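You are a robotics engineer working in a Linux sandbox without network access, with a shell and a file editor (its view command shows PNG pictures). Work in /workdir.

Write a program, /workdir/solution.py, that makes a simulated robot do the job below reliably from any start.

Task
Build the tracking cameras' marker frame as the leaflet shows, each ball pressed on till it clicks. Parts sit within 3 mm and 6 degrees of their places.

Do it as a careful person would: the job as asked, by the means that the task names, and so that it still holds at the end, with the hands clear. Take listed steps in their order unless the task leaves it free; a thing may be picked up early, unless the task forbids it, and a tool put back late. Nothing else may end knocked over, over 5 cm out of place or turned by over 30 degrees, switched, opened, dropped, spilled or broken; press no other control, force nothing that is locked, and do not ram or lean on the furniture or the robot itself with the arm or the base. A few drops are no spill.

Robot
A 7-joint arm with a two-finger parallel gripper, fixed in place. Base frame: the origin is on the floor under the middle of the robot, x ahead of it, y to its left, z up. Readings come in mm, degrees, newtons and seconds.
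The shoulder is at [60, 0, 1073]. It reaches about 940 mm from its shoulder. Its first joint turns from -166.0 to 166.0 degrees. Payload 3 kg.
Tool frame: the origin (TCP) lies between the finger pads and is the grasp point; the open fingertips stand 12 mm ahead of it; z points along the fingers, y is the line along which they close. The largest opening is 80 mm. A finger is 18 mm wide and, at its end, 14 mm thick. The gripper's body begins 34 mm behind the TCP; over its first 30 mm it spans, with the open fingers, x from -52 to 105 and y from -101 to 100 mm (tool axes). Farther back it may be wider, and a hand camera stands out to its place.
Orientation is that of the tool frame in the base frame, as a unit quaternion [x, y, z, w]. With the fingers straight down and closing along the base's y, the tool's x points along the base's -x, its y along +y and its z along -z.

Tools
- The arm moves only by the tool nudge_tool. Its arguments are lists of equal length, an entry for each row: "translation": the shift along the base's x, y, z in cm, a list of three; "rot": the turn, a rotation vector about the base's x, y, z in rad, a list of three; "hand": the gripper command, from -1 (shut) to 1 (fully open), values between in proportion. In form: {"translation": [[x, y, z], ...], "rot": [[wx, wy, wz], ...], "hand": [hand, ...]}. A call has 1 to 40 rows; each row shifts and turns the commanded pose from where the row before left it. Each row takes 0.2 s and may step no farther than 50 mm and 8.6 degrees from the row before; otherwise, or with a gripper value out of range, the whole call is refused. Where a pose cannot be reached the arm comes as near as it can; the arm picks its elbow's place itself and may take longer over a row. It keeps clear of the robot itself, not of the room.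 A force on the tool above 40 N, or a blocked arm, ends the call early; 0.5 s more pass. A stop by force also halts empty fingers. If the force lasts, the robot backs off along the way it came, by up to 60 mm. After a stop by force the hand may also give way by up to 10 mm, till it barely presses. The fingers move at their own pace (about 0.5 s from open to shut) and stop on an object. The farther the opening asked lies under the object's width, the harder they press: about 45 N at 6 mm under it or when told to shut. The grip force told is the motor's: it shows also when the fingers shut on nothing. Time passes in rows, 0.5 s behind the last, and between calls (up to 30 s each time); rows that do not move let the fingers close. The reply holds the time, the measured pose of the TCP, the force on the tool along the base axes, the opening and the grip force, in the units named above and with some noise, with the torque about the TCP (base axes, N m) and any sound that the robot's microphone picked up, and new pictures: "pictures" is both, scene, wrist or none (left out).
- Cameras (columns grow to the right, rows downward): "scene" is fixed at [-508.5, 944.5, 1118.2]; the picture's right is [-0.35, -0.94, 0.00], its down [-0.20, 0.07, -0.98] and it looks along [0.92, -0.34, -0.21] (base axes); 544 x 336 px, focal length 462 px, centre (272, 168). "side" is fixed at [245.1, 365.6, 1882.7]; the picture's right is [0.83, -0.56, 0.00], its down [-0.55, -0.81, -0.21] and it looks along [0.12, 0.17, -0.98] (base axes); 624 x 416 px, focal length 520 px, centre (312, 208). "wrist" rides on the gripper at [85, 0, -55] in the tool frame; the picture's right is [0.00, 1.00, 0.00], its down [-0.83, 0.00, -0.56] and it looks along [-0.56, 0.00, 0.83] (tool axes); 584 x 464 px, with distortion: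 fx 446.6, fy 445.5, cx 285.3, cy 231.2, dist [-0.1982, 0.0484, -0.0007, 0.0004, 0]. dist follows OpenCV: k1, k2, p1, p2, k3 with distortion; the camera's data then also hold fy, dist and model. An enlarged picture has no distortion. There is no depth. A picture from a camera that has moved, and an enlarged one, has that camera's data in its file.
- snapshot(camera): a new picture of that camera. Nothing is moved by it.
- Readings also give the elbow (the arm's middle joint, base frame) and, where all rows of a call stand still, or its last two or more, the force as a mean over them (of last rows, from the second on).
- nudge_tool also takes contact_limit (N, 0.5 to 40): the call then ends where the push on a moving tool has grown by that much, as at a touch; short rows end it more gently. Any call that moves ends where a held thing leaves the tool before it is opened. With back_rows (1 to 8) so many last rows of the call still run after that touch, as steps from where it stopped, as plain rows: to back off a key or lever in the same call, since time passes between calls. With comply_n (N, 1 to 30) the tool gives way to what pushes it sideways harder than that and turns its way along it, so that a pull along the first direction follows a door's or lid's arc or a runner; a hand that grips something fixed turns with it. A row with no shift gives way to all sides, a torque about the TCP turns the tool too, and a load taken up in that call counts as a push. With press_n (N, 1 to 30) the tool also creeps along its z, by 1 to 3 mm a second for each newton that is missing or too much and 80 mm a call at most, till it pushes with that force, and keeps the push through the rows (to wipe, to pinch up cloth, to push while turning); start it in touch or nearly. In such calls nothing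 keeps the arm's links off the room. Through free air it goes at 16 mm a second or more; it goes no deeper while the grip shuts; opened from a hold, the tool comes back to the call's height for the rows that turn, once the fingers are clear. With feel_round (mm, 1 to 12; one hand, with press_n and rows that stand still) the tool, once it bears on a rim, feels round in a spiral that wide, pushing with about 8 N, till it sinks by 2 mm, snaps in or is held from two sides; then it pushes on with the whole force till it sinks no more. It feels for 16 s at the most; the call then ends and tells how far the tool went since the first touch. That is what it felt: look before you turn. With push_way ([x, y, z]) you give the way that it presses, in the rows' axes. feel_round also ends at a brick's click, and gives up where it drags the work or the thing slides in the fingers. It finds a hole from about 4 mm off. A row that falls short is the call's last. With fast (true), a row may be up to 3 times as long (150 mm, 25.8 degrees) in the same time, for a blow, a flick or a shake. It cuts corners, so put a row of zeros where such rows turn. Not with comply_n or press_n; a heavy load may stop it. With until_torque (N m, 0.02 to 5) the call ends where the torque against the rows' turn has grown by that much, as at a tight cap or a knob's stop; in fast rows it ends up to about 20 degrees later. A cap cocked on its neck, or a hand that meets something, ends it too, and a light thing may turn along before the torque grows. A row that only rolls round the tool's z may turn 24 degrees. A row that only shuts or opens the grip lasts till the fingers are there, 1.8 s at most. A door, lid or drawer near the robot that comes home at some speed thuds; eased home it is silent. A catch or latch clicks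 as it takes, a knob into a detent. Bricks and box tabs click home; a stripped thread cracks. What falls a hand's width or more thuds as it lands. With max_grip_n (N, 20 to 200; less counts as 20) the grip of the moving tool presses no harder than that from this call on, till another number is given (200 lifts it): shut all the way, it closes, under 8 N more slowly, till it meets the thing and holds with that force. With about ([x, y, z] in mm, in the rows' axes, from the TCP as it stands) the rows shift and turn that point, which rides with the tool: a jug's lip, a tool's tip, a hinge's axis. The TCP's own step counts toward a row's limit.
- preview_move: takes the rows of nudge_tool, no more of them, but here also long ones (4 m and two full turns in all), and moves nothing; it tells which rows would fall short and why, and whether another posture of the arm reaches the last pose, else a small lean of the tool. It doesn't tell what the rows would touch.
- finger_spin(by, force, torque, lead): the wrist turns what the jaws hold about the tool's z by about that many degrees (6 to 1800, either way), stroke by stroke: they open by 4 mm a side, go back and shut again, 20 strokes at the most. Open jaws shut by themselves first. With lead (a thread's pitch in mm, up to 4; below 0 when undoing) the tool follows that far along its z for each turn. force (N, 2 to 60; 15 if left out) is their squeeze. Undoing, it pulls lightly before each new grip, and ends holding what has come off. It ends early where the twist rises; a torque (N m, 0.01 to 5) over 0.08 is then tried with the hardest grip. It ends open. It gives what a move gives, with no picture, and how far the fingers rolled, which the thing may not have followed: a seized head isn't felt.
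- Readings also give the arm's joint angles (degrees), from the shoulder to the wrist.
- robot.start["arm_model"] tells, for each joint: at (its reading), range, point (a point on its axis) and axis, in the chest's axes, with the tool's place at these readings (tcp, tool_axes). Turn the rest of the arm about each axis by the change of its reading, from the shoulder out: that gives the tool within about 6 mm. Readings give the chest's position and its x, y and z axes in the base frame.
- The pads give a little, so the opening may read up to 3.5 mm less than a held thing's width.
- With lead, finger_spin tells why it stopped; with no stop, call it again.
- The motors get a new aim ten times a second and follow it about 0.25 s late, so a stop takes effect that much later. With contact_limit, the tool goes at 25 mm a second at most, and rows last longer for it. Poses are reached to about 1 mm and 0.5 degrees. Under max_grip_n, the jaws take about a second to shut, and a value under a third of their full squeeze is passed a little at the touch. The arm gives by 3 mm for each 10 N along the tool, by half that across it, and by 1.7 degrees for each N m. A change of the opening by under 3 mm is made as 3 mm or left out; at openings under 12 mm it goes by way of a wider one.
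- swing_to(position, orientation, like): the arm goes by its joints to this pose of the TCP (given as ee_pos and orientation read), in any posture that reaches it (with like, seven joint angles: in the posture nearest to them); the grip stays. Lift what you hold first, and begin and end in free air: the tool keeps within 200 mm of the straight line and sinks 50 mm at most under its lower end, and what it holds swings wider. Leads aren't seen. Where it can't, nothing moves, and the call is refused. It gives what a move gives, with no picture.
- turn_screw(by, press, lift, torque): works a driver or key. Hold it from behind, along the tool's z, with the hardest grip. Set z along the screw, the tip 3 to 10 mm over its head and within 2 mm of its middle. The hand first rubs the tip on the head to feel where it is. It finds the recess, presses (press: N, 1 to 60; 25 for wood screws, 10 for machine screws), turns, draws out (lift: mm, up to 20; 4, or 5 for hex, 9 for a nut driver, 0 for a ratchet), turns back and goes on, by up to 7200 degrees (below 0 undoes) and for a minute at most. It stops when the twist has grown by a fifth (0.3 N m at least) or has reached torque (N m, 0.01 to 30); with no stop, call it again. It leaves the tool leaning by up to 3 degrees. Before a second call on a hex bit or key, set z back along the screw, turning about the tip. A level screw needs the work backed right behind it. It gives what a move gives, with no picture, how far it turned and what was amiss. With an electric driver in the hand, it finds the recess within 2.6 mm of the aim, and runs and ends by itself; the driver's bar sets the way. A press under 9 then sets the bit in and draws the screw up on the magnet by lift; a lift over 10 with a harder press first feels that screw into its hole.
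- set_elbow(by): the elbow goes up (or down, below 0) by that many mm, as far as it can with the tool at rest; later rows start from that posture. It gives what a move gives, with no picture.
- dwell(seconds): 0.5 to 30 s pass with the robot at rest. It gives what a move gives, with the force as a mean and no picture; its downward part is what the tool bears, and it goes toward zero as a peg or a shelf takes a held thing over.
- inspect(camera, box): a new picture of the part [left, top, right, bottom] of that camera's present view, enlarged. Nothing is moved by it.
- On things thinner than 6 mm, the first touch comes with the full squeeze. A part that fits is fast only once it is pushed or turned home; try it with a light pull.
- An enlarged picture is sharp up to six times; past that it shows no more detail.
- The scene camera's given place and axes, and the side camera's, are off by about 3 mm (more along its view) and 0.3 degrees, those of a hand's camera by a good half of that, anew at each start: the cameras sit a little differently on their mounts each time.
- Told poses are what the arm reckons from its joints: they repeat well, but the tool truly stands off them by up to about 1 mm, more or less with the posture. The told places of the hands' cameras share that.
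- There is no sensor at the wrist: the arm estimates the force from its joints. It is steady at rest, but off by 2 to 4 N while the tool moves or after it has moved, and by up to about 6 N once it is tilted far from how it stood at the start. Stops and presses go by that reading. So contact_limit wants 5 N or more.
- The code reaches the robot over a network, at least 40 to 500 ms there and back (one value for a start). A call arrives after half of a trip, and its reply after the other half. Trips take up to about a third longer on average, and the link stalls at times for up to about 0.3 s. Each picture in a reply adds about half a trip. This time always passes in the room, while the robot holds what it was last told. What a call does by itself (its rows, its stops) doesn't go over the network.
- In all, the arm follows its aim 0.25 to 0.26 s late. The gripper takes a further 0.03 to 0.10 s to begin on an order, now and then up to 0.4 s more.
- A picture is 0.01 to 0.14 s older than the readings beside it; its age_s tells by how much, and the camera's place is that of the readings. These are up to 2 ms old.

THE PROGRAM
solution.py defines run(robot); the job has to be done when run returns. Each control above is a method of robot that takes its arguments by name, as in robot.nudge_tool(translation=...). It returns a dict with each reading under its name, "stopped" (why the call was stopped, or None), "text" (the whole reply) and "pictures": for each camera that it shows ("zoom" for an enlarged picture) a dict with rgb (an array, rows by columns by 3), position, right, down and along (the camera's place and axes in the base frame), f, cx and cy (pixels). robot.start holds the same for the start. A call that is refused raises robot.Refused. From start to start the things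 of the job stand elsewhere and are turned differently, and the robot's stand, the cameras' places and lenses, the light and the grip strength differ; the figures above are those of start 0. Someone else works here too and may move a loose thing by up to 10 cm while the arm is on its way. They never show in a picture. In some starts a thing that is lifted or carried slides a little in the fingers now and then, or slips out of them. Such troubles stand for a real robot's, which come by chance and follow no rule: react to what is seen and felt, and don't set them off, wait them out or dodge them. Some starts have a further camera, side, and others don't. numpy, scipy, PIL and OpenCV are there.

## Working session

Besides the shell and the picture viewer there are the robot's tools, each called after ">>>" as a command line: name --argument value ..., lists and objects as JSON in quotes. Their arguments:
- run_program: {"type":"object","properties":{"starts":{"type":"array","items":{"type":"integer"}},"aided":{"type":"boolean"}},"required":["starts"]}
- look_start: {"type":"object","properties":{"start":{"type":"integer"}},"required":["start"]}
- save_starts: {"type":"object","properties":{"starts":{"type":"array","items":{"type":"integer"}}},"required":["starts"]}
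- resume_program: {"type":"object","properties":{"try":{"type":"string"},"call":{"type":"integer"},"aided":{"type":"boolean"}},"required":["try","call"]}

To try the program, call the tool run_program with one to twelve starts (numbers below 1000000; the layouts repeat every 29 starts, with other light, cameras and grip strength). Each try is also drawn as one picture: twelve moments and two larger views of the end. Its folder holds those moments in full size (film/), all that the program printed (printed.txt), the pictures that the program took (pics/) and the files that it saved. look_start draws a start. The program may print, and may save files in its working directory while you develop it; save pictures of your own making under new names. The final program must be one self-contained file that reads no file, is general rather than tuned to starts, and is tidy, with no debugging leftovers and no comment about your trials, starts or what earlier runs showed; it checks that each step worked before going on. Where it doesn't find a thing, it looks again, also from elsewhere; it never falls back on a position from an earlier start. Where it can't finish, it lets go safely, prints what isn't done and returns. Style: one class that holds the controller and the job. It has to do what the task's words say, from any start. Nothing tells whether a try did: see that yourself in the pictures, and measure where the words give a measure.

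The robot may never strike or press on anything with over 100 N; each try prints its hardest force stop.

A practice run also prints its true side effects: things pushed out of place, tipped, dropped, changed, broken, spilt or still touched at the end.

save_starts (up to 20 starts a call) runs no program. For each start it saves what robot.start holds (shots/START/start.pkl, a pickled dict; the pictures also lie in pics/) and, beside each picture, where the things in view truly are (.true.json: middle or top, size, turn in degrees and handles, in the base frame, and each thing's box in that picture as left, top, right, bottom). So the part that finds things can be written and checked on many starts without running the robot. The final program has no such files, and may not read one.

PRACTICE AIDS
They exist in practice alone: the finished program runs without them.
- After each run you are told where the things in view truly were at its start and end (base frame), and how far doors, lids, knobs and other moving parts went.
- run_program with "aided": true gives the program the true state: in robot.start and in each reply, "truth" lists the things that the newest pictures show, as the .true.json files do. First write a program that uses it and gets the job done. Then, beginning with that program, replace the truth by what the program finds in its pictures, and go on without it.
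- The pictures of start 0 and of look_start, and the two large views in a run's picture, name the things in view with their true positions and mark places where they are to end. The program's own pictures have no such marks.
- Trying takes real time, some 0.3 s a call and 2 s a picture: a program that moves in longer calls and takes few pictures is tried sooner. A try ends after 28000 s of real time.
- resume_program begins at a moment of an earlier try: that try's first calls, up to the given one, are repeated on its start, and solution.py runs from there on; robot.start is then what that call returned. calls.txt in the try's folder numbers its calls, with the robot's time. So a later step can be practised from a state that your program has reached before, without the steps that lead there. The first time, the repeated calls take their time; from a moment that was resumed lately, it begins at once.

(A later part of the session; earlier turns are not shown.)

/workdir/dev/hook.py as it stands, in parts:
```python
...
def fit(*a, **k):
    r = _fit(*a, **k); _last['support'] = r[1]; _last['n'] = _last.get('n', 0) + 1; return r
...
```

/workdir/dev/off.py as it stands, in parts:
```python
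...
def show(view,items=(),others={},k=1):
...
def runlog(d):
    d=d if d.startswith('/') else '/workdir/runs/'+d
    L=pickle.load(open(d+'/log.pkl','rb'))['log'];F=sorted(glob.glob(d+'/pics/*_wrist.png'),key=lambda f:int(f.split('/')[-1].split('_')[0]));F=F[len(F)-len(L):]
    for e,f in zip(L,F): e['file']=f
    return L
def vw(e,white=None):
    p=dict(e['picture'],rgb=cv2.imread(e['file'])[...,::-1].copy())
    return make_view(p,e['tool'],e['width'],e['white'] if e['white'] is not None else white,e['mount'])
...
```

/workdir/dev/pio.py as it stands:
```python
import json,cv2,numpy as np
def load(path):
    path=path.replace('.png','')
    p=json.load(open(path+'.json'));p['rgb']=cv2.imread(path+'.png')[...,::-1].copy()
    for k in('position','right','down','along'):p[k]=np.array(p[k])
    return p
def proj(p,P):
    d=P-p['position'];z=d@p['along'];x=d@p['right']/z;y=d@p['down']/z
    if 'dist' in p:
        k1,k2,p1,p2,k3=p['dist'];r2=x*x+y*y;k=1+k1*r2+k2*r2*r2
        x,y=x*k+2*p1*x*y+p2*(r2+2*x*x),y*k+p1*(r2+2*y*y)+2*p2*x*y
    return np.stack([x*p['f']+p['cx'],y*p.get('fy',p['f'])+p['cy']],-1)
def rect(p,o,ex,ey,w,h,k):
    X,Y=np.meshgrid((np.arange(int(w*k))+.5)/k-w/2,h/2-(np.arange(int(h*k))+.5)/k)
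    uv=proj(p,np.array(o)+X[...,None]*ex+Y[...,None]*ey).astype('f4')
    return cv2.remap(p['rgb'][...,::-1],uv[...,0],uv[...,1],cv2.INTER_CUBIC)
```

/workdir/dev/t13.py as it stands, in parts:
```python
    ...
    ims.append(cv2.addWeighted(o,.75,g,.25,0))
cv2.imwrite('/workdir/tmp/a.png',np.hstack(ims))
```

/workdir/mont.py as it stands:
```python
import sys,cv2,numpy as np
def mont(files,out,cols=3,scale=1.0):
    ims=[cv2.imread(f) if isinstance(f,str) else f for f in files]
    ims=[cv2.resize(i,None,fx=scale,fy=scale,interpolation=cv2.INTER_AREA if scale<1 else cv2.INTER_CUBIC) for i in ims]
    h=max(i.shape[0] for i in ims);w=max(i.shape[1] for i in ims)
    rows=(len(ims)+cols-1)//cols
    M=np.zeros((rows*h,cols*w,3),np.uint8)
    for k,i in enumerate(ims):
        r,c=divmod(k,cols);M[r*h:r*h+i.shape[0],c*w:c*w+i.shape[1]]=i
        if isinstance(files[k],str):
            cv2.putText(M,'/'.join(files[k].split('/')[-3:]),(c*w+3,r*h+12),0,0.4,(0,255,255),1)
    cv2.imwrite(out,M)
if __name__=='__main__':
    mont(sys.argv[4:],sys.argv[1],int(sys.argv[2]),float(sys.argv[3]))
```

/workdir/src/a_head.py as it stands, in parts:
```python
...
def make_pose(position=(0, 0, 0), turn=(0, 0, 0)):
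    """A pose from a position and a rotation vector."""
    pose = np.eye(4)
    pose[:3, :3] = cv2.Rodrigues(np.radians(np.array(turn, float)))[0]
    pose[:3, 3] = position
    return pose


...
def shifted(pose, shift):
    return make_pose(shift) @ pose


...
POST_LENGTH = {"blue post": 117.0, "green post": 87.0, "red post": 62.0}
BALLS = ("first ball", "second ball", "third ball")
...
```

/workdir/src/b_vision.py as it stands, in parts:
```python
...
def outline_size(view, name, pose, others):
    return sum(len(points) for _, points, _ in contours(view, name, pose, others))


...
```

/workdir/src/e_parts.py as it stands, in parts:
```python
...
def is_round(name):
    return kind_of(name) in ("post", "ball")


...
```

```bash
cd /workdir && cut -c1-230 runs/020_start2/printed.txt | grep -v SURVEY | sed -n 30,200p
```

```text
[248 p45]    grip red arm d [-0.01  0.   -0.  ] [-0.    0.    0.01] sup 1.00 tcp [53.98 -0.14 16.29] 
[248 p45]    loc block 2 d [-0.04  0.09  0.01] 0.01 sup 0.86 z 0.32
[250 p46]    grip red arm d [-0.01  0.    0.  ] [ 0.    0.   -0.01] sup 1.00 tcp [54.   -0.14 16.29] 
[250 p46]    loc block 3 d [ 0.11 -0.05  0.05] -0.00 sup 0.89 z 0.36
[260 p46]    sink 6.7/6.0 lag 0.7 F [-0.6, 1.4, -2.9] drift [-0.3 -0.2] from [0.04 0.03 0.01] [ 0.08 -0.23 -0.35]
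[270 p46]    sink 16.1/18.4 lag 4.6 F [-3.6, -2.6, 6.6] drift [0.5 0.4]
[270 p46]    home True over -0.8 [-3.6, -2.6, 6.6] None
[275 p47]    loc red arm 1 d [ 0.08 -0.19 -0.02] -0.03 sup 1.00 z -0.32
[275 p47] TAKE ('green arm',) () cost 0.8 cpu 0.0 grip [54.  0. 16.] tilt 10 [328.18 545.53] -67 -> [518.84 448.88] -132
[287 p48]    loc green arm 1 d [-0.21 -0.1   0.11] -0.19 sup 0.89 z 0.05
[291 p48]    STOP stopped in row 9: the force on the tool changed by as much as was asked; the commanded pose now lies on the row's line, as far along as the tool got None [-0.1, 0.0, 0.9] [ 0.   -0.04 16.72] []
Setback: the fingers did not get down to the green arm.
[317 p56] TAKE ('green arm',) () cost 0.7 cpu 0.0 grip [66.  0. 16.] tilt 0 [330.89 480.65] -66 -> [517.84 448.25] -132
[329 p57]    loc green arm 1 d [-0.87 -0.2   0.09] 0.02 sup 0.95 z 0.08
[333 p58]    loc green arm 2 d [-0.38  0.19  0.29] -0.03 sup 0.86 z 0.37
[335 p58]    width 25.8 F [0.2, 1.1, 0.3] q [-73 -39 132 129  54  35  84]
[350 p58]    rows True 19 z 215/271 dq [-61.  25.  65.  -4. -55.  18.  35.]
[350 p58]    swing True [473.48 399.72 865.61] [  44.   22.   -0.  122.   -0.   36. -184.] [ -17.   47.   65.  118.  -55.   54. -148.]
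[350 p59]    grip green arm d [-0.47 -0.84 -0.  ] [ 0.   -0.    0.26] sup 0.48 tcp [66.24  0.45 15.54] 
[350 p59]    loc block 1 d [ 0.04 -1.31  0.05] -0.06 sup 1.00 z 0.36
[352 p60]    grip green arm d [-0.03  0.03 -0.  ] [-0.    0.   -0.04] sup 0.48 tcp [66.28  0.47 15.54] 
[352 p60]    loc block 2 d [0.05 0.1  0.06] 0.01 sup 1.00 z 0.42
[354 p61]    grip green arm d [-0.01  0.03 -0.  ] [0.   0.   0.01] sup 0.55 tcp [66.29  0.43 15.54] 
[354 p61]    loc block 3 d [-0.09 -0.21  0.1 ] -0.03 sup 1.00 z 0.51
[374 p61]    sink 6.4/6.0 lag -0.4 F [0.2, -0.4, -2.8] drift [-0.9  0.2] from [-0.32  0.67  0.34] [-0.07  0.04  0.22]
[383 p61]    sink 13.7/18.9 lag 3.9 F [-1.8, -2.6, 8.3] drift [0.4 0.2]
[383 p61]    home True over 2.7 [-1.8, -2.6, 8.3] None
[388 p62]    loc green arm 1 d [-1.48  0.45 -0.53] -0.17 sup 0.89 z 2.79
[388 p62] TAKE ('blue post',) () cost 0.1 cpu 0.0 grip [ 0.  0. 97.] tilt 10 [616.85 268.77] 120 -> [535.16 467.27] 138
[400 p63]    loc blue post 1 d [-5.76  2.6   0.03] 0.00 sup 0.69 z 0.02
[404 p64]    loc blue post 2 d [ 3.65 -0.36  1.38] 0.00 sup 0.98 z 1.40
[407 p64]    width 16.3 F [0.6, 0.6, -0.8] q [ 22  27   1 112  14  43  73]
[416 p64] FORCED
[416 p64] DROP blue post at [567.16 451.91 811.82] from (array([616., 266., 873.]), 407.1) ['mean force: [0.45, 0.68, 0.92]'] ['follow_corners', '<genexpr>', '_follow2']
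Setback: the blue post has left the fingers.
[459 p75] EXAM blue post [600.43 431.97 833.34] yaw -0 tilt 0 cpu 8 TRUE ((601.0, 432.0, 832.0), -34.0, 0)
[459 p75] TAKE ('blue post',) () cost 0.1 cpu 0.0 grip [ 0.  0. 97.] tilt 10 [600.43 431.97] -0 -> [534.2  465.68] 138
[476 p76]    loc blue post 1 d [ 0.12 -0.1   0.07] -0.00 sup 1.00 z 0.28
[481 p77]    loc blue post 2 d [0.33 0.42 0.38] -0.00 sup 0.99 z 0.67
[483 p77]    width 16.3 F [-0.5, 1.2, -0.5] q [  41   35   -1  100   -9   37 -133]
[494 p77]    rows True 33 z 40/75 dq [ 27.   4. -32.  -1.  19.   5. -11.]
[496 p78]    grip blue post d [-0.69  0.02  0.  ] [ 0.09  0.01 -0.  ] sup 0.76 tcp [ 0.95 -0.24 96.84] 
[496 p78]    loc block 1 d [-0.11 -1.   -0.11] -0.03 sup 0.85 z 0.36
[498 p79]    grip blue post d [0.42 0.05 0.  ] [ 0.09 -0.01  0.  ] sup 0.73 tcp [ 0.54 -0.14 96.84] 
[498 p79]    loc block 2 d [-0.14 -0.26 -0.26] -0.00 sup 0.87 z 0.10
[500 p80]    grip blue post d [-0.06 -0.55 -0.  ] [-0.11 -0.   -0.  ] sup 0.84 tcp [ 0.6   0.22 96.84] 
[500 p80]    loc block 3 d [0.15 0.18 0.2 ] 0.06 sup 0.84 z 0.30
[507 p80]    sink 5.1/6.0 lag 2.1 F [-0.3, 0.5, 5.3] drift [0.3 0.1] from [-0.01  0.14 -0.17] [ 0.26 -0.15 -0.29]
[509 p80]    sink 0.0/15.7 lag 6.1 F [-1.3, -0.4, 12.4] drift [0.8 0.8]
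[509 p80]    home False over 12.7 [-1.3, -0.4, 12.4] None
[512 p81]    grip blue post d [ 0.12  0.44 -0.  ] [ 0.12 -0.    0.  ] sup 0.79 tcp [ 0.49 -0.01 96.84] 
[512 p81]    loc block 4 d [-0.13  0.07  0.1 ] -0.07 sup 0.85 z 0.40
[532 p81]    sink 5.6/6.0 lag 2.1 F [-0.4, -1.3, 4.1] drift [0.8 0. ] from [0.03 0.35 0.13] [ 0.15 -0.23 -0.09]
[534 p81]    sink 0.1/15.5 lag 6.0 F [-1.7, -1.9, 10.6] drift [0.3 0.7]
[534 p81]    home False over 12.4 [-1.7, -1.9, 10.6] None
[536 p82]    grip blue post d [0.11 0.4  0.  ] [ 0.24 -0.    0.  ] sup 0.83 tcp [ 0.38 -0.   96.84] 
[536 p82]    loc block 5 d [ 0.1   0.12 -0.14] 0.04 sup 0.86 z 0.26
[546 p82]    sink 4.7/6.0 lag 2.5 F [0.1, 0.0, 4.4] drift [0.1 0.3] from [ 0.06  0.17 -0.62] [ 0.36 -0.12 -0.13]
[548 p82]    sink 0.0/15.7 lag 6.5 F [-0.8, -1.0, 11.6] drift [0.6 0.1]
[548 p82]    home False over 12.7 [-0.8, -1.0, 11.6] None
[550 p83]    grip blue post d [-0.3  -0.05  0.  ] [ 0.06  0.   -0.  ] sup 0.84 tcp [ 0.67  0.15 96.84] 
[550 p83]    loc block 6 d [ 0.03 -0.32  0.07] 0.02 sup 0.82 z 0.32
[563 p83]    sink 5.1/6.0 lag 1.9 F [0.3, 0.5, 3.2] drift [ 0.1 -0.4] from [ 0.18 -0.06 -0.19] [ 0.25 -0.31 -0.16]
[565 p83]    sink 0.1/15.7 lag 5.8 F [-1.2, -0.2, 9.2] drift [0.2 0.4]
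[565 p83]    home False over 12.6 [-1.2, -0.2, 9.2] None
[567 p84]    grip blue post d [-0.03 -0.51  0.  ] [-0.17 -0.   -0.  ] sup 0.84 tcp [ 0.7   0.36 96.84] 
[567 p84]    loc block 7 d [-0.11  0.29  0.04] 0.01 sup 0.84 z 0.36
[575 p84]    sink 5.4/6.0 lag 2.4 F [-0.5, 1.1, 4.7] drift [0.4 0.2] from [0.13 0.08 0.07] [-0.14 -0.39 -0.19]
[577 p84]    sink 0.2/15.7 lag 6.2 F [-1.6, 0.2, 11.0] drift [0.8 0.8]
[577 p84]    home False over 12.5 [-1.6, 0.2, 11.0] None
[579 p85]    grip blue post d [-0.    0.74 -0.  ] [ 0.21 -0.    0.  ] sup 0.79 tcp [ 0.71 -0.02 96.85] 
[579 p85]    loc block 8 d [ 0.08 -0.12  0.03] -0.03 sup 0.83 z 0.39
[587 p85]    sink 5.1/6.0 lag 2.2 F [-0.7, -0.4, 5.1] drift [-0.2  0. ] from [-0.11 -0.08 -0.56] [ 0.06 -0.4  -0.05]
[589 p85]    sink -0.3/15.3 lag 6.5 F [-1.5, -1.1, 11.8] drift [0.8 0.6]
[589 p85]    home False over 12.6 [-1.5, -1.1, 11.8] None
[592 p86]    grip blue post d [0.19 0.4  0.  ] [ 0.24 -0.   -0.  ] sup 0.83 tcp [ 0.52 -0.01 96.85] 
[592 p86]    loc block 9 d [-0.15  0.02  0.11] 0.02 sup 0.86 z 0.49
[600 p86]    sink 6.0/6.0 lag 1.4 F [0.2, -0.2, 3.5] drift [ 0.  -0.1] from [-0.08  0.09  0.34] [ 0.35 -0.5  -0.17]
[602 p86]    sink 0.0/15.3 lag 5.4 F [-0.9, -1.1, 10.7] drift [0.4 0.2]
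[602 p86]    home False over 12.3 [-0.9, -1.1, 10.7] None
[604 p87]    grip blue post d [-0.47  0.1   0.  ] [0.13 0.01 0.  ] sup 0.81 tcp [ 0.98  0.11 96.84] 
[604 p87]    loc block 10 d [ 0.22 -0.14 -0.2 ] -0.02 sup 0.84 z 0.30
[613 p87]    sink 5.7/6.0 lag 3.5 F [-0.6, -0.9, 6.9] drift [0.5 0.5] from [0.04 0.11 0.32] [ 0.26 -0.58 -0.17]
[615 p87]    sink 0.0/15.6 lag 7.5 F [-1.6, -0.2, 13.7] drift [0.3 0. ]
[615 p87]    home False over 12.6 [-1.6, -0.2, 13.7] None
[618 p88]    grip blue post d [ 0.04 -0.7   0.  ] [-0.19 -0.    0.  ] sup 0.84 tcp [ 0.95  0.49 96.85] 
[618 p88]    loc block 11 d [-0.11 -0.08  0.03] 0.02 sup 0.84 z 0.33
[628 p88]    sink 5.2/6.0 lag 2.3 F [0.7, 0.7, 1.8] drift [ 0.4 -0.4] from [-0.07  0.14 -0.1 ] [ 0.32 -0.6  -0.06]
[630 p88]    sink 0.1/15.7 lag 6.2 F [-0.8, -0.3, 9.3] drift [0.4 0.1]
[630 p88]    home False over 12.6 [-0.8, -0.3, 9.3] None
[632 p89]    grip blue post d [ 0.18  0.64 -0.  ] [ 0.18 -0.    0.  ] sup 0.83 tcp [ 0.77  0.15 96.85] 
[632 p89]    loc block 12 d [-0.2   0.19  0.07] -0.03 sup 0.85 z 0.39
[644 p89]    sink 4.7/6.0 lag 2.8 F [-0.8, 0.3, 2.7] drift [ 0.3 -0.6] from [ 0.08 -0.1  -0.77] [ 0.3 -0.7 -0.2]
[646 p89]    sink -0.1/15.5 lag 6.9 F [-1.9, -0.1, 9.4] drift [0.7 0.4]
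[646 p89]    home False over 12.6 [-1.9, -0.1, 9.4] None
[648 p90]    grip blue post d [ 0.52 -0.78  0.  ] [-0.23 -0.01 -0.  ] sup 0.81 tcp [ 0.26  0.55 96.85] 
[648 p90]    loc block 13 d [ 0.18 -0.08 -0.17] 0.00 sup 0.86 z 0.23
[658 p90]    sink 5.7/6.0 lag 3.2 F [-1.3, 0.6, 7.0] drift [0.  0.2] from [-0.06  0.02  0.4 ] [ 0.18 -0.65 -0.16]
[660 p90]    sink -0.1/15.7 lag 7.3 F [-1.7, 0.4, 12.7] drift [0.8 0.7]
[660 p90]    home False over 12.8 [-1.7, 0.4, 12.7] None
[662 p91]    grip blue post d [ 0.06  0.78 -0.  ] [ 0.21 -0.   -0.  ] sup 0.84 tcp [ 0.2   0.13 96.85] 
[662 p91]    loc block 14 d [ 0.04 -0.07  0.03] 0.03 sup 0.86 z 0.26
[670 p91]    sink 5.5/6.0 lag 2.7 F [-0.5, 0.4, 4.1] drift [-0.2  0.5] from [ 0.06 -0.15  0.07] [ 0.47 -0.88 -0.11]
[672 p91]    sink 0.1/15.6 lag 6.6 F [-1.3, -0.3, 11.1] drift [0.3 0.2]
[672 p91]    home False over 12.5 [-1.3, -0.3, 11.1] None
[674 p92]    grip blue post d [ 0.4   0.04 -0.  ] [ 0.04 -0.01 -0.  ] sup 0.81 tcp [-0.19  0.16 96.85] 
[674 p92]    loc block 15 d [ 0.07 -0.03 -0.03] -0.01 sup 0.85 z 0.23
[688 p92]    sink 5.2/6.0 lag 2.7 F [-0.8, 0.7, 4.0] drift [0.1 0.3] from [-0.11  0.14 -0.19] [ 0.59 -1.1  -0.09]
[690 p92]    sink 0.0/15.6 lag 6.7 F [-2.1, -0.2, 10.8] drift [0.7 0.2]
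[690 p92]    home False over 12.6 [-2.1, -0.2, 10.8] None
Setback: the blue post does not go into the block.
[696 p92] PARK ('blue post',) (np.False_,) cost 0.5 cpu 0.7 grip [ 0.  0. 97.] tilt 10 [533.19 467.78] 138 -> [653.19 367.78] 138
[700 p92]    rows True 14 z 28/67 dq [ 1. -0. -1. -0.  1.  0. -1.]
[701 p93]    grip blue post d [-4.1   0.08  0.02] [0.06 2.77 0.  ] sup 0.82 tcp [-0.77  0.17 96.9 ] LOOSE
[705 p93]    sink 0.1/12.0 lag 9.4 F [-0.8, -0.6, 14.7] drift [0.3 0.3]
[711 p93] SET [653.19 367.78 774.63] False
[749 p104] EXAM blue post [651.38 368.64 832.94] yaw -0 tilt 0 cpu 9 TRUE ((652.0, 369.0, 832.0), 104.0, 0)
[749 p104] TAKE ('blue post',) () cost 0.1 cpu 0.0 grip [ 0.  0. 97.] tilt 10 [651.38 368.64] -0 -> [534.05 466.11] 138
[766 p105]    loc blue post 1 d [-0.08 -0.1   0.06] -0.00 sup 1.00 z -0.13
[771 p106]    loc blue post 2 d [0.33 0.22 0.34] -0.00 sup 0.93 z 0.20
[773 p106]    width 16.3 F [-0.6, 1.2, -0.6] q [  32   36    1  100  -10   36 -140]
[784 p106]    rows True 34 z 28/75 dq [ 24.   3. -28.  -1.  16.   4. -10.]
[785 p107]    grip blue post d [ 0.15 -0.03  0.  ] [ 0.08 -0.    0.  ] sup 0.94 tcp [ 0.02  0.14 97.07] 
[785 p107]    loc block 1 d [-0.75 -0.91  0.1 ] -0.12 sup 0.84 z 0.29
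[787 p108]    grip blue post d [-0.01  0.03 -0.  ] [ 0.01 -0.    0.  ] sup 1.00 tcp [ 0.03  0.14 97.07] 
[787 p108]    loc block 2 d [0.23 0.13 0.09] 0.00 sup 0.87 z 0.37
[789 p109]    grip blue post d [ 0.05 -0.01 -0.  ] [ 0.01 -0.   -0.  ] sup 1.00 tcp [-0.01  0.17 97.07] 
[789 p109]    loc block 3 d [-0.2  -0.09 -0.02] -0.04 sup 0.86 z 0.36
[810 p109]    sink 7.2/6.0 lag 0.6 F [0.4, 0.3, -0.7] drift [0.1 0. ] from [ 0.31  0.17 -0.66] [-0.09 -0.   -0.  ]
[816 p109]    sink 10.2/13.1 lag 4.4 F [-0.8, -0.7, 6.3] drift [0.3 0.3]
[816 p109]    home True over -0.1 [-0.8, -0.7, 6.3] None
[821 p110]    loc blue post 1 d [ 0.42  0.06 -0.09] -0.00 sup 0.98 z 4.61
[821 p110] TAKE ('green post',) () cost 0.0 cpu 0.0 grip [ 0.  0. 67.] tilt 10 [582.05 304.51] 180 -> [442.99 364.69] -57
[824 p111]    loc green post 1 d [ 1.34 -0.73  0.02] -0.00 sup 0.83 z 0.01
[828 p112]    loc green post 2 d [ 1.63 -0.19  2.53] -0.00 sup 0.69 z 2.54
[832 p112]    width 16.3 F [1.4, -0.9, -0.6] q [ 29  32   0 108   6  50  25]
[838 p112] FORCED
[838 p112] DROP green post at [553.35 318.36 813.1 ] from (array([580., 306., 843.]), 831.5) ['mean force: [1.48, -0.2, -0.35]'] ['follow_corners', '<genexpr>', '_follow2']
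Setback: the green post has left the fingers.
Setback: the green post cannot be made out.
Setback: the green post cannot be made out.
Setback: the green post cannot be made out.
[981 p147]    rows True 19 z 0/0 dq [-17.   4.  26.  -2. -24.  10.   8.]
[981 p147]    swing True [626.74 573.19 887.9 ] [  48.   51.   -0.   76.  -41.   38. -102.] [ 31.  54.  26.  74. -65.  48. -95.]
Setback: the green post cannot be made out.
Setback: the green post cannot be made out.
Setback: the green post cannot be made out.
Setback: the green post cannot be made out.
Not fitted: green post, red post, first ball, second ball, third ball.
cpu 183
```

```bash
cd /workdir/dev && cat > t14.py <<'E'
from off import *
L=runlog('020_start2')
ims=[]
for i in (77,78,80,93,107,109,59,61,62):
    e=L[i-1];v=vw(e)
    n=[x for x in e['notes'] if x[0] in('grip','locate')][0]
    im=show(v,[(n[1],n[2])],e['parts']);cv2.putText(im,str(i),(10,30),0,1,(255,0,255),2);ims.append(im)
mont(ims,'/workdir/tmp/a.png',3,0.8)
print([ (t['name'],t['centre'],t.get('tilt')) for t in L[-1]['truth']])
print({(t['name'],tuple(t['centre']),t.get('tilt')) for e in L[62:] for t in e['truth'] if 'arm' in t['name']})
E
python t14.py
```

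```text
[('corner block', [536.0, 467.0, 784.0], 0), ('red arm', [457.0, 539.0, 784.0], 0), ('green arm', [477.0, 402.0, 784.0], 0), ('green post', [653.0, 574.0, 783.0], 90), ('blue post', [535.0, 466.0, 836.0], 0), ('red post', [713.0, 454.0, 805.0], 0), ('marker ball', [612.0, 185.0, 811.0], 0), ('marker ball', [573.0, 224.0, 811.0], 0), ('marker ball', [535.0, 264.0, 811.0], 0), ('charging plug', [559.0, 683.0, 778.0], 1), ('black charging lead', [793.0, 710.0, 777.0], None), ('marker holder', [595.0, 245.0, 788.0], 0), ('leaflet', [328.0, 879.0, 907.0], 0)]
{('red arm', (457.0, 539.0, 784.0), 0), ('green arm', (477.0, 402.0, 784.0), 0)}
```

View /workdir/tmp/a.png

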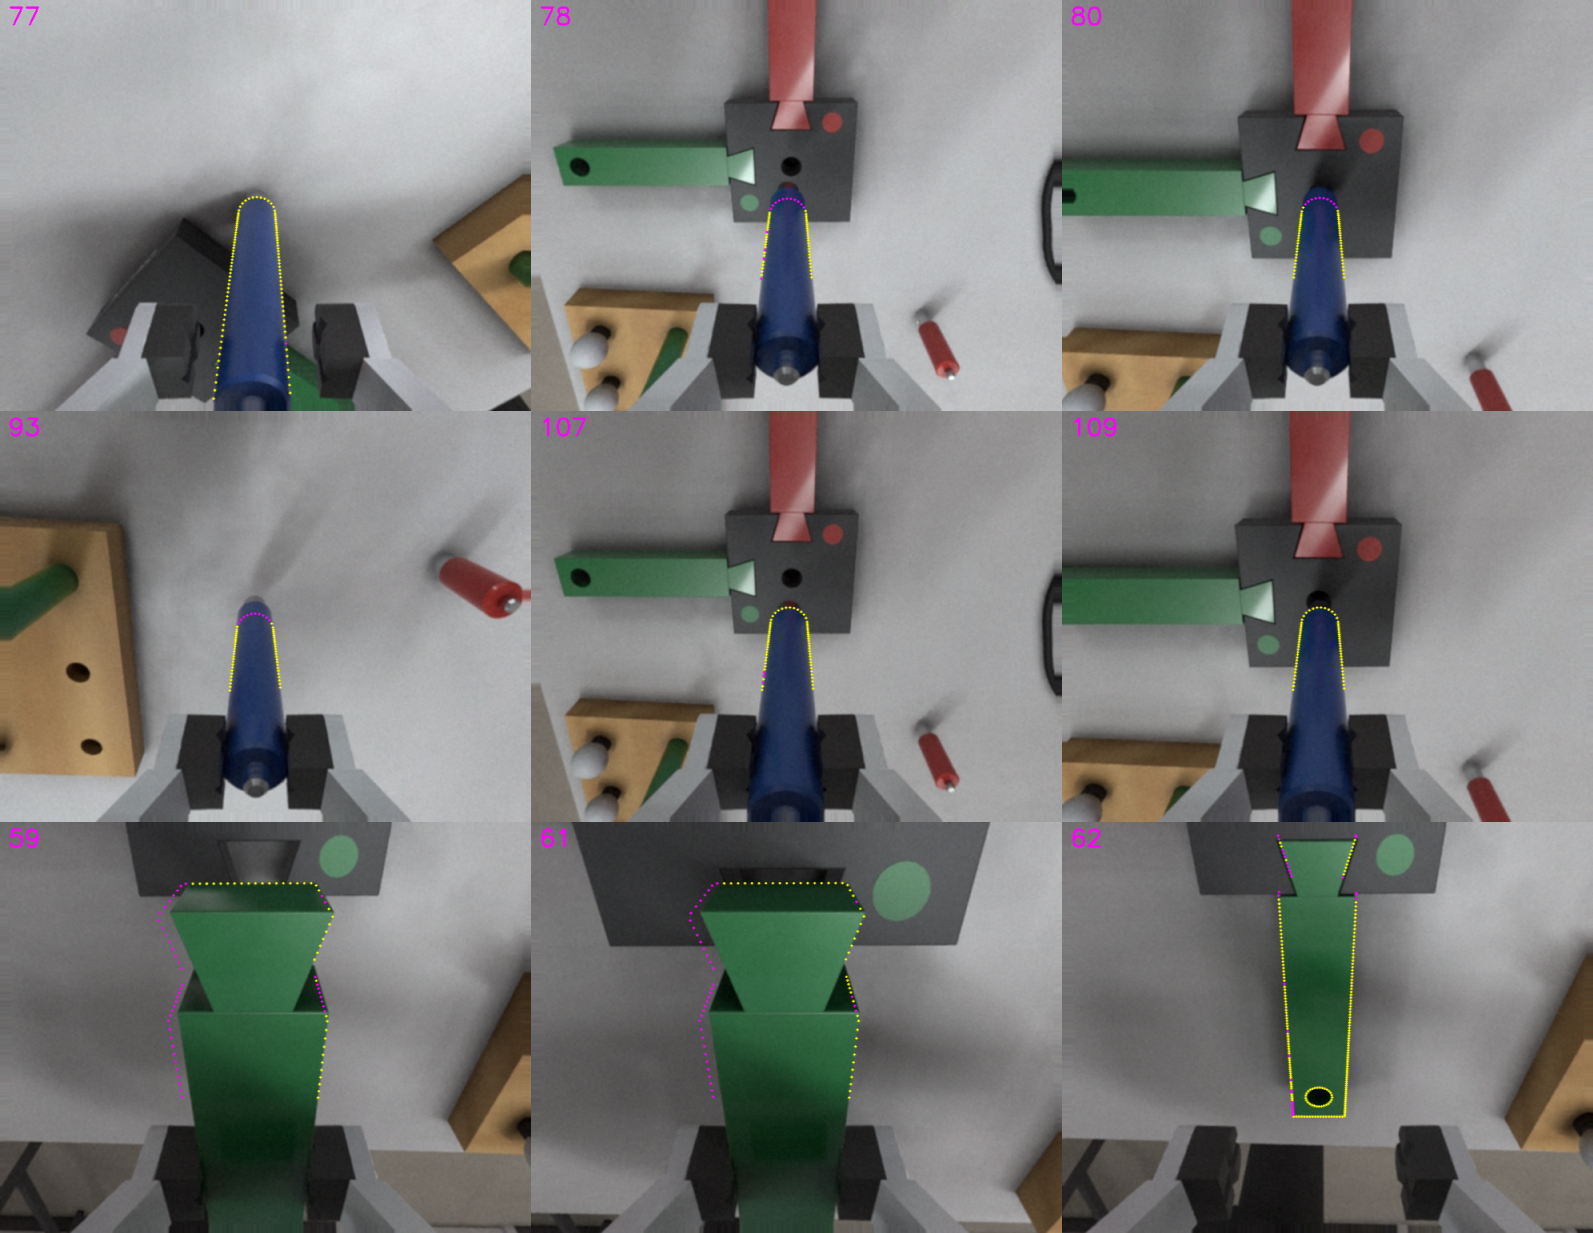

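```bash
cd /workdir/runs && grep -H " grip .* sup " 01[4-9]*/printed.txt 020*/printed.txt | awk '{for(i=1;i<=NF;i++) if($i=="sup") s=$(i+1); if (s<0.9) print}' | sed 's#/printed.txt##' | cut -c1-150 | awk '{k=$1 $4 $5; sub(/:.*/,"",$1); key=$1 $4 $5; if (c[key]++<2) print}'; echo; grep -h " grip .* sup " 01[4-9]*/printed.txt 020*/printed.txt | wc -l; grep -H "home True" 01[4-9]*/printed.txt 020*/printed.txt | awk '{print $6}' | sort -n | tr '\n' ' '
```

```text
014_start1 p51] grip blue post d [ 0.16 -0.13 -0. ] [ 0.06 -0. 0. ] sup 0.85 tcp [ 0.01 0.79 97.04]
014_start1 p52] grip blue post d [-0.05 -0.03 0. ] [-0.05 -0. -0. ] sup 0.88 tcp [ 0.06 0.73 97.04]
016_start1 p53] grip blue post d [ 0.16 0.05 -0. ] [ 0.04 -0. 0. ] sup 0.71 tcp [ 0.08 0.16 97.51]
016_start1 p59] grip green post d [ 0.44 -0.58 -0. ] [-0.04 -0. -0. ] sup 0.87 tcp [-0.31 0.15 67. ]
016_start1 p61] grip green post d [0. 0. 0.] [ 0. -0. -0.] sup 0.78 tcp [-0.38 0.13 67. ]
017_start2 p52] grip red post d [-0. 0. 0.] [ 0. -0. 0.] sup 0.86 tcp [ 0.3 0.12 41.94]
017_start20 p52] grip blue post d [-0.2 -0.17 0. ] [-0.17 -0. 0. ] sup 0.74 tcp [ 0.29 -0.03 97.16]
017_start20 p53] grip blue post d [-0.04 -0.22 0. ] [-0.08 -0. 0. ] sup 0.86 tcp [ 0.33 0.06 97.16]
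017_start20 p60] grip green post d [-0. -0. 0.] [-0. -0. 0.] sup 0.69 tcp [ 0.77 -0.03 67.59]
017_start26 p76] grip second ball d [-1.01 -1.06 0.79] [-0.02 0.55 -0. ] sup 0.59 tcp [-0.04 0.75 18.33] LOOSE
020_start2 p59] grip green arm d [-0.47 -0.84 -0. ] [ 0. -0. 0.26] sup 0.48 tcp [66.24 0.45 15.54]
020_start2 p60] grip green arm d [-0.03 0.03 -0. ] [-0. 0. -0.04] sup 0.48 tcp [66.28 0.47 15.54]
020_start2 p78] grip blue post d [-0.69 0.02 0. ] [ 0.09 0.01 -0. ] sup 0.76 tcp [ 0.95 -0.24 96.84]
020_start2 p79] grip blue post d [0.42 0.05 0. ] [ 0.09 -0.01 0. ] sup 0.73 tcp [ 0.54 -0.14 96.84]

218
-2.0 -1.1 -1.0 -1.0 -0.9 -0.9 -0.8 -0.8 -0.8 -0.8 -0.7 -0.7 -0.6 -0.5 -0.5 -0.4 -0.4 -0.4 -0.3 -0.3 -0.3 -0.2 -0.1 -0.1 -0.1 -0.1 -0.1 -0.1 -0.1 -0.0 -0.0 -0.0 -0.0 -0.0 0.0 0.1 0.1 0.1 0.2 0.2 0.2 0.2 0.2 0.2 0.3 0.3 0.3 0.3 0.3 0.4 0.4 0.5 0.6 0.6 0.6 0.6 0.6 0.7 0.9 1.5 1.7 2.6 2.7 
```

```bash
cd /workdir/dev && cat > t15.py <<'E'
from off import *
import os
def measure(name,tool,grip,view,others):
    expected=tool@grip
    pivot = make_pose(tool[:3, 3]) @ shifted(expected, -expected[:3, 3])
    slack = (1, 1, 0, 0.3, 0.1, 0) if is_round(name) else (1, 1, 0, 0, 0, 1)
    pose, support, _ = fit(name, expected, [view], others, slack, 1.5, pivot)
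    out=[(support,pose)]
    if support<0.95 or abs((np.linalg.inv(expected) @ pose)[0, 3]) > 1:
      for slide,pitch in lattice(range(0,16,3) if name not in BALLS else (0,3),[0] if name in POST_LENGTH else (-8,0,8)):
        start=pivot@make_pose((0,0,-slide),(0,pitch,0))@np.linalg.inv(pivot)@expected
        sl=(0.3,1,3,0.3,0.1,0) if name in POST_LENGTH else (1,1,3,0.5,5,0 if is_round(name) else 1)
        p,s,_=fit(name,start,[view],others,sl,2.5,pivot);out.append((s,p))
    return out,expected
if __name__=='__main__':
  for d in sorted(glob.glob('/workdir/runs/01[4-9]*')+glob.glob('/workdir/runs/02*')):
    if not os.path.exists(d+'/log.pkl'): continue
    L=runlog(d);prev=None
    for i,e in enumerate(L):
        n=e['held']
        if n and any(x[0]=='grip' for x in e['notes']):
            if prev is None: g0=e['grip'];cnt=0
            cnt+=1
            if cnt<=3:
                v=vw(e);others={k:p for k,p in e['parts'].items() if k!=n}
                if outline_size(v,n,e['tool']@g0,others)>=25:
                    out,ex=measure(n,e['tool'],g0,v,others)
                    if len(out)>1:
                        f=lambda s,p:f"{s:.2f} {(np.linalg.inv(ex)@p)[:3,3].round(1)} {Rotation.from_matrix((np.linalg.inv(ex)@p)[:3,:3]).as_rotvec(degrees=True).round(1)}"
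                        print(d.split('/')[-1],i+1,n,f(*out[0]),'->',f(*max(out[1:],key=lambda o:o[0])))
        prev=n
E
timeout 550 python t15.py
```

```text
014_start1 51 blue post 0.92 [ 0.2 -0.1 -0. ] [ 0. -0. -0.] -> 0.95 [-0.2 -0.1 -1.2] [-0.  0. -0.]
016_start1 53 blue post 0.91 [ 0.2  0.  -0. ] [ 0.1 -0.   0. ] -> 0.97 [-0.1  0.  -0.7] [0.1 0.  0. ]
016_start1 59 green post 0.95 [ 0.4 -0.6 -0. ] [-0. -0.  0.] -> 0.95 [ 0.  -0.6 -0.8] [-0. -0.  0.]
016_start1 60 green post 0.95 [ 0.5 -0.6 -0. ] [-0. -0.  0.] -> 0.97 [ 0.  -0.6 -0.9] [-0. -0.  0.]
016_start23 60 first ball 0.92 [ 0.6 -0.6 -0. ] [-0.  0.  0.] -> 0.94 [ 0.  -0.6 -0.5] [0.  0.5 0. ]
017_start12 49 green post 0.95 [ 0.2  0.7 -0. ] [ 0. -0.  0.] -> 0.97 [-0.   0.7 -0.6] [0. 0. 0.]
017_start2 34 green arm 0.94 [ 0.4 -0.2 -0. ] [-0.  0. -0.] -> 0.94 [ 0.5 -0.2 -0.4] [-0. -0.  0.]
017_start2 47 green post 0.91 [-0.3  0.1  0. ] [-0.  0.  0.] -> 0.91 [-0.1  0.1  0.1] [0. 0. 0.]
017_start2 59 first ball 0.94 [ 0.  -0.3 -0. ] [-0.  0.  0.] -> 0.94 [-0.5 -0.3 -0.4] [-0.   0.6  0. ]
017_start2 64 second ball 0.94 [-0.1  0.3 -0. ] [0. 0. 0.] -> 0.94 [-0.5  0.3 -0.4] [ 0.   0.5 -0. ]
017_start2 65 second ball 0.94 [-0.1  0.3 -0. ] [0. 0. 0.] -> 0.94 [-0.5  0.3 -0.4] [ 0.   0.5 -0. ]
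017_start2 66 second ball 0.94 [-0.1  0.3 -0. ] [ 0.  0. -0.] -> 0.94 [-0.   0.3  0.2] [ 0.1  0.6 -0. ]
017_start2 70 third ball 0.94 [-0.5 -0.7 -0. ] [-0.  0. -0.] -> 0.97 [-0.5 -0.8  0.5] [-0.   1.5 -0. ]
017_start2 71 third ball 0.94 [-0.5 -0.7 -0. ] [-0.  0. -0.] -> 0.97 [-0.6 -0.7  0.4] [-0.   1.5 -0. ]
017_start2 72 third ball 0.91 [-0.5 -0.8 -0. ] [-0.  0. -0.] -> 0.91 [-0.6 -0.8  0.2] [-0.  1.  0.]
017_start20 46 green arm 0.94 [0.4 0.4 0. ] [-0.  -0.  -0.1] -> 0.96 [0.2 0.4 0.2] [ 0.   1.2 -0. ]
017_start20 52 blue post 0.74 [-0.2 -0.2  0. ] [-0.2 -0.  -0. ] -> 0.75 [-0.2 -0.2 -0.2] [-0.1  0.  -0. ]
017_start20 53 blue post 0.91 [-0.2 -0.3  0. ] [-0.1 -0.   0. ] -> 0.92 [-0.3 -0.3 -0.5] [-0.1  0.   0. ]
017_start20 54 blue post 0.94 [-0.2 -0.3  0. ] [-0.1 -0.   0. ] -> 0.92 [-0.2 -0.3 -0.1] [-0.1  0.   0. ]
017_start20 58 green post 0.95 [-1.1 -0.  -0. ] [ 0.  0. -0.] -> 0.76 [-0.1  0.1  1.7] [0. 0. 0.]
017_start20 59 green post 0.92 [-1. -0. -0.] [ 0.  0. -0.] -> 0.78 [-0.1  0.   1.7] [-0.  0.  0.]
017_start26 52 blue post 1.00 [-1.1 -0.4 -0. ] [ 0.1  0.  -0. ] -> 0.98 [-0.4 -0.4  1.5] [-0.   0.1  0. ]
017_start26 53 blue post 1.00 [-1.1 -0.4 -0. ] [0. 0. 0.] -> 0.98 [-0.3 -0.4  1.9] [-0.  0.  0.]
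017_start26 54 blue post 1.00 [-1.1 -0.3 -0. ] [ 0.1  0.  -0. ] -> 1.00 [-0.2 -0.4  2. ] [ 0.  0. -0.]
017_start26 58 green post 1.00 [-1.4 -0.4 -0. ] [-0.  0.  0.] -> 0.66 [-0.1 -0.7  2.3] [-0.  0.  0.]
017_start26 59 green post 1.00 [-1.4 -0.4 -0. ] [-0.  0.  0.] -> 0.97 [-0.1 -0.4  2.3] [-0.  0.  0.]
017_start26 60 green post 0.97 [-1.2 -0.3 -0. ] [-0.  0. -0.] -> 0.52 [-0.  -0.1  2.1] [0. 0. 0.]
017_start26 70 first ball 0.94 [-0.1 -1.2 -0. ] [-0.  0.  0.] -> 0.94 [-0.  -1.2  0.2] [-0.   0.4  0. ]
017_start26 71 first ball 0.94 [-0.1 -1.2 -0. ] [-0.  0. -0.] -> 0.94 [-0.  -1.2  0.1] [-0.   0.4  0. ]
017_start26 72 first ball 0.94 [-0.1 -1.2 -0. ] [-0.  0. -0.] -> 0.94 [-0.  -1.2  0.1] [-0.   0.3  0. ]
017_start26 76 second ball 0.94 [-1.5 -1.  -0. ] [-0.  0.  0.] -> 0.94 [-0.6 -1.1  1.3] [-0.   0.7  0. ]
017_start26 77 second ball 0.94 [-1.5 -1.  -0. ] [-0.  0.  0.] -> 0.94 [-0.6 -1.1  1.4] [-0.   0.7  0. ]
017_start26 78 second ball 0.94 [-1.5 -1.  -0. ] [-0.  0.  0.] -> 0.94 [-0.6 -1.1  1.4] [-0.   0.7  0. ]
017_start26 82 third ball 0.94 [-1.5 -1.  -0. ] [0. 0. 0.] -> 0.91 [-0.6 -1.   1.4] [ 0.   0.8 -0. ]
017_start26 83 third ball 0.94 [-1.5 -1.  -0. ] [0. 0. 0.] -> 0.91 [-0.5 -1.   1.6] [ 0.   1.1 -0. ]
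017_start26 84 third ball 0.94 [-1.5 -1.  -0. ] [-0.  0. -0.] -> 0.91 [-0.5 -1.   1.6] [-0.   1.3 -0. ]
017_start3 28 red arm 0.94 [-0.7  1.5  0. ] [-0.   0.  -0.6] -> 0.94 [-0.7  1.4  0.9] [-0.   1.1 -0.2]
017_start3 34 green arm 0.92 [ 0.   1.5 -0. ] [ 0.   0.  -0.3] -> 0.95 [-0.1  1.4  0.6] [ 0.   0.2 -0.1]
017_start3 47 green post 0.94 [-0.4 -0.2 -0. ] [-0.  0. -0.] -> 0.97 [-0.2 -0.3  0. ] [-0.  0. -0.]
017_start3 58 first ball 0.97 [ 1.2 -0.7 -0. ] [ 0.  0. -0.] -> 0.97 [ 0.5 -0.6 -0.9] [ 0.  -0.6 -0. ]
017_start3 59 first ball 0.95 [ 1.2 -0.7 -0. ] [-0.  0.  0.] -> 0.95 [ 0.6 -0.6 -1. ] [-0.  -0.6  0. ]
017_start3 60 first ball 0.97 [ 1.2 -0.7 -0. ] [-0.  0.  0.] -> 0.97 [ 0.6 -0.6 -0.9] [-0.  -0.6  0. ]
017_start9 36 green arm 0.95 [-0.1  1.4  0. ] [ 0.   0.  -0.1] -> 0.95 [-0.   1.4 -0.3] [-0.  -0.  -0.1]
020_start2 59 green arm 0.48 [-0.5 -0.8  0. ] [ 0.  -0.   0.3] -> 0.98 [ 0.4  0.  -3.7] [ 0.  -0.7  0. ]
020_start2 60 green arm 0.48 [-0.5 -0.8  0. ] [0.  0.  0.2] -> 1.00 [ 0.3  0.  -3.7] [-0.  -0.7  0. ]
020_start2 61 green arm 0.54 [-0.5 -0.8 -0. ] [-0.   0.   0.3] -> 0.99 [ 0.3  0.  -3.5] [-0.1 -0.1  0. ]
020_start2 78 blue post 0.76 [-0.7  0.   0. ] [ 0.1  0.  -0. ] -> 0.87 [ -0.1   0.2 -12.2] [0.2 0.  0. ]
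020_start2 79 blue post 0.73 [0. 0. 0.] [ 0.1 -0.  -0. ] -> 0.93 [ -0.1   0.2 -12.5] [ 0.2  0.  -0. ]
020_start2 80 blue post 0.83 [-0.3 -0.5 -0. ] [-0.  0. -0.] -> 0.99 [ -0.1  -0.6 -12.1] [-0.1  0.   0. ]
020_start2 107 blue post 0.94 [ 0.1 -0.   0. ] [ 0.1 -0.   0. ] -> 0.97 [-0.3 -0.  -1.3] [0.1 0.  0. ]
```

```bash
cd /workdir/runs && grep -H "DROP\|left the fingers" 01*/printed.txt 020*/printed.txt | sed 's#/printed.txt##' | grep -v "Setback" | cut -c1-200; grep -H "left the fingers" 01*/printed.txt | cut -c1-120; grep -H "home True over [12]" 01*/printed.txt | cut -c1-100
```

```text
017_start20:[538 p71] DROP first ball at [412.49 526.27 919.39] from (array([611., 399., 816.]), 532.0) ['heard: thud'] ['advance', 'insert', 'travel', 'swing']
017_start5:    _say(self, 'DROP', self.held, 'at', (self.tool @ self.grip)[:3, 3], 'from', _last['took'], [l for l in self.reply['text'].split('\n') if l.split(':')[0] not in self.robot.start and 'joi
020_start2:[161 p30] DROP red arm at [293.63 554.55 810.21] from (array([188., 684., 792.]), 155.5) ['stopped in row 11: the held thing left the tool; the commanded pose is now the measured one'] ['fo
020_start2:[416 p64] DROP blue post at [567.16 451.91 811.82] from (array([616., 266., 873.]), 407.1) ['mean force: [0.45, 0.68, 0.92]'] ['follow_corners', '<genexpr>', '_follow2']
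020_start2:[838 p112] DROP green post at [553.35 318.36 813.1 ] from (array([580., 306., 843.]), 831.5) ['mean force: [1.48, -0.2, -0.35]'] ['follow_corners', '<genexpr>', '_follow2']
020_start23:[226 p39] DROP blue post at [771.74 426.33 803.63] from (array([795., 313., 874.]), 216.4) ['mean force: [0.44, -1.36, -2.45]'] ['follow_corners', '<genexpr>', '_follow2']
016_start1/printed.txt:Setback: the red arm has left the fingers.
016_start1/printed.txt:Setback: the red post has left the fingers.
016_start10/printed.txt:Setback: the red arm has left the fingers.
016_start10/printed.txt:Setback: the blue post has left the fingers.
017_start20/printed.txt:Setback: the first ball has left the fingers.
016_start23/printed.txt:[428 p60]    home True over 1.5 [-1.1, -0.7, 12.5] snap
016_start23/printed.txt:[466 p66]    home True over 2.6 [-2.3, -1.0, 14.9] snap
016_start23/printed.txt:[506 p72]    home True over 1.7 [-1.9, -4.0, 16.8] snap
```

```bash
cd /workdir && cut -c1-330 runs/020_start23/printed.txt | grep -v "   grip\|   loc\|  sink" | sed -n 1,60p
```

```text
[16 p8] SURVEY cpu 8.4 table 776.4 {'leaflet': [443, 783, 776], 'holder': [773, 290, 776], 'block': [606, 431, 776], 'red arm': [284, 562, 776], 'green arm': [268, 730, 776], 'blue post': [797, 315, 776], 'green post': [756, 352, 776], 'red post': [636, 246, 776], 'first ball': [753, 268, 798], 'second ball': [714, 306, 798], 't
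[47 p14] CALIB table 775.50 sup 0.94 mount [ 0.79 -0.06 -0.46] [-0.07  0.03  0.  ]
[64 p22] SURVEY cpu 2.2 table 775.5 {'leaflet': [443, 786, 775], 'holder': [775, 292, 775], 'block': [605, 431, 775], 'red arm': [283, 562, 775], 'green arm': [268, 731, 775], 'blue post': [798, 319, 775], 'green post': [757, 357, 775], 'red post': [636, 247, 775], 'first ball': [754, 270, 797], 'second ball': [714, 308, 797], '
[64 p22] SITE () () cost 4.1 cpu 11.3 grip [25.46 25.46 15.  ] tilt 0 [605.46 431.13] 98 -> [605.46 451.13] 128
[64 p22] TAKE ('block',) () cost 4.1 cpu 0.0 grip [25.46 25.46 15.  ] tilt 0 [605.46 431.13] 98 -> [605.46 451.13] 128
[90 p24]    width 45.9 F [-0.6, 1.1, -1.9] q [42 46  0 93  0 41 78]
[103 p25] TAKE ('red arm',) () cost 0.1 cpu 0.0 grip [54.  0. 16.] tilt 10 [283.23 562.26] 112 -> [591.09 469.4 ] 126
[114 p27]    width 25.7 F [-1.3, -0.9, 1.3] q [ 71  43   2  97 -10  49 -32]
[123 p27]    rows True 25 z 38/75 dq [ 1.  0. -1. -0.  1.  0.  0.]
[149 p30]    home True over 0.3 [-2.0, -1.2, 4.4] None
[154 p31] TAKE ('green arm',) () cost 0.4 cpu 0.0 grip [54.  0. 16.] tilt 10 [267.89 730.78] -29 -> [585.56 435.37] -144
[165 p33]    width 25.7 F [-1.8, 1.0, -0.1] q [68 57  0 73 12 50 89]
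[178 p33]    rows True 40 z 27/75 dq [-39.   8.  40.  -3. -39.   7.  26.]
[200 p36]    home True over 0.2 [-0.9, -1.9, 7.9] None
[205 p37] TAKE ('blue post',) () cost 0.2 cpu 0.0 grip [ 0.  0. 97.] tilt 10 [798.17 318.8 ] 15 -> [605.35 449.74] 126
[216 p39]    width 16.2 F [-0.2, -0.2, -0.4] q [  24   54   -1   66   -1   49 -171]
[226 p39] FORCED
[226 p39] DROP blue post at [771.74 426.33 803.63] from (array([795., 313., 874.]), 216.4) ['mean force: [0.44, -1.36, -2.45]'] ['follow_corners', '<genexpr>', '_follow2']
Setback: the blue post has left the fingers.
[246 p47] SURVEY cpu 6.6 table 775.5 {'leaflet': [441, 785, 775], 'holder': [775, 293, 775], 'block': [605, 450, 775], 'red arm': [591, 470, 775], 'green arm': [586, 436, 775], 'blue post': [1062, 329, 781], 'green post': [758, 356, 775], 'red post': [635, 248, 775], 'first ball': [755, 269, 797], 'second ball': [713, 308, 797],
Setback: the blue post cannot be made out.
[266 p55] SURVEY cpu 7.2 table 775.5 {'leaflet': [441, 786, 775], 'holder': [775, 293, 775], 'block': [605, 450, 775], 'red arm': [591, 470, 775], 'green arm': [585, 436, 775], 'blue post': [1056, 329, 784], 'green post': [758, 356, 775], 'red post': [636, 247, 775], 'first ball': [754, 270, 797], 'second ball': [714, 308, 797],
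Setback: the blue post cannot be made out.
[288 p63] SURVEY cpu 6.8 table 775.5 {'leaflet': [442, 783, 775], 'holder': [775, 293, 775], 'block': [605, 451, 775], 'red arm': [591, 470, 775], 'green arm': [585, 436, 775], 'blue post': [1057, 329, 782], 'green post': [758, 357, 775], 'red post': [635, 247, 775], 'first ball': [755, 270, 797], 'second ball': [714, 308, 797],
Setback: the blue post cannot be made out.
[310 p71] SURVEY cpu 7.9 table 775.5 {'leaflet': [441, 784, 775], 'holder': [775, 293, 775], 'block': [605, 450, 775], 'red arm': [591, 470, 775], 'green arm': [586, 436, 775], 'blue post': [1056, 329, 784], 'green post': [758, 356, 775], 'red post': [636, 247, 775], 'first ball': [755, 270, 797], 'second ball': [715, 307, 797],
Setback: the blue post cannot be made out.
[333 p79] SURVEY cpu 7.5 table 775.5 {'leaflet': [443, 785, 775], 'holder': [775, 293, 775], 'block': [605, 450, 775], 'red arm': [591, 470, 775], 'green arm': [585, 436, 775], 'blue post': [1058, 329, 782], 'green post': [758, 356, 775], 'red post': [635, 248, 775], 'first ball': [754, 270, 797], 'second ball': [714, 307, 797],
Setback: the blue post cannot be made out.
[356 p87] SURVEY cpu 6.8 table 775.5 {'leaflet': [442, 784, 775], 'holder': [774, 293, 775], 'block': [605, 450, 775], 'red arm': [591, 470, 775], 'green arm': [586, 436, 775], 'blue post': [1058, 329, 782], 'green post': [757, 358, 775], 'red post': [636, 247, 775], 'first ball': [754, 271, 797], 'second ball': [715, 308, 797],
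Setback: the blue post cannot be made out.
[377 p95] SURVEY cpu 7.2 table 775.5 {'leaflet': [443, 784, 775], 'holder': [775, 293, 775], 'block': [605, 451, 775], 'red arm': [591, 470, 775], 'green arm': [586, 436, 775], 'blue post': [1056, 329, 784], 'green post': [759, 356, 775], 'red post': [635, 248, 775], 'first ball': [754, 270, 797], 'second ball': [715, 308, 797],
Setback: the blue post cannot be made out.
[399 p103] SURVEY cpu 7.4 table 775.5 {'leaflet': [441, 784, 775], 'holder': [774, 292, 775], 'block': [605, 451, 775], 'red arm': [591, 470, 775], 'green arm': [586, 436, 775], 'blue post': [1056, 329, 784], 'green post': [757, 356, 775], 'red post': [636, 247, 775], 'first ball': [754, 270, 797], 'second ball': [715, 307, 797]
Setback: the blue post cannot be made out.
[420 p111] SURVEY cpu 5.7 table 775.5 {'leaflet': [442, 783, 775], 'holder': [775, 293, 775], 'block': [605, 451, 775], 'red arm': [591, 471, 775], 'green arm': [585, 437, 775], 'blue post': [1056, 329, 784], 'green post': [757, 356, 775], 'red post': [636, 247, 775], 'first ball': [754, 271, 797], 'second ball': [715, 308, 797]
Setback: the blue post cannot be made out.
[442 p119] SURVEY cpu 7.7 table 775.5 {'leaflet': [444, 785, 775], 'holder': [775, 293, 775], 'block': [605, 451, 775], 'red arm': [591, 470, 775], 'green arm': [586, 436, 775], 'blue post': [1055, 329, 785], 'green post': [758, 355, 775], 'red post': [636, 247, 775], 'first ball': [755, 270, 797], 'second ball': [715, 307, 797]
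Setback: the blue post cannot be made out.
[465 p127] SURVEY cpu 7.9 table 775.5 {'leaflet': [442, 787, 775], 'holder': [775, 293, 775], 'block': [605, 451, 775], 'red arm': [591, 471, 775], 'green arm': [586, 437, 775], 'blue post': [1056, 329, 784], 'green post': [758, 356, 775], 'red post': [635, 248, 775], 'first ball': [754, 270, 797], 'second ball': [714, 307, 797]
Setback: the blue post cannot be made out.
Not fitted: blue post, green post, red post, first ball, second ball, third ball.
cpu 111
```

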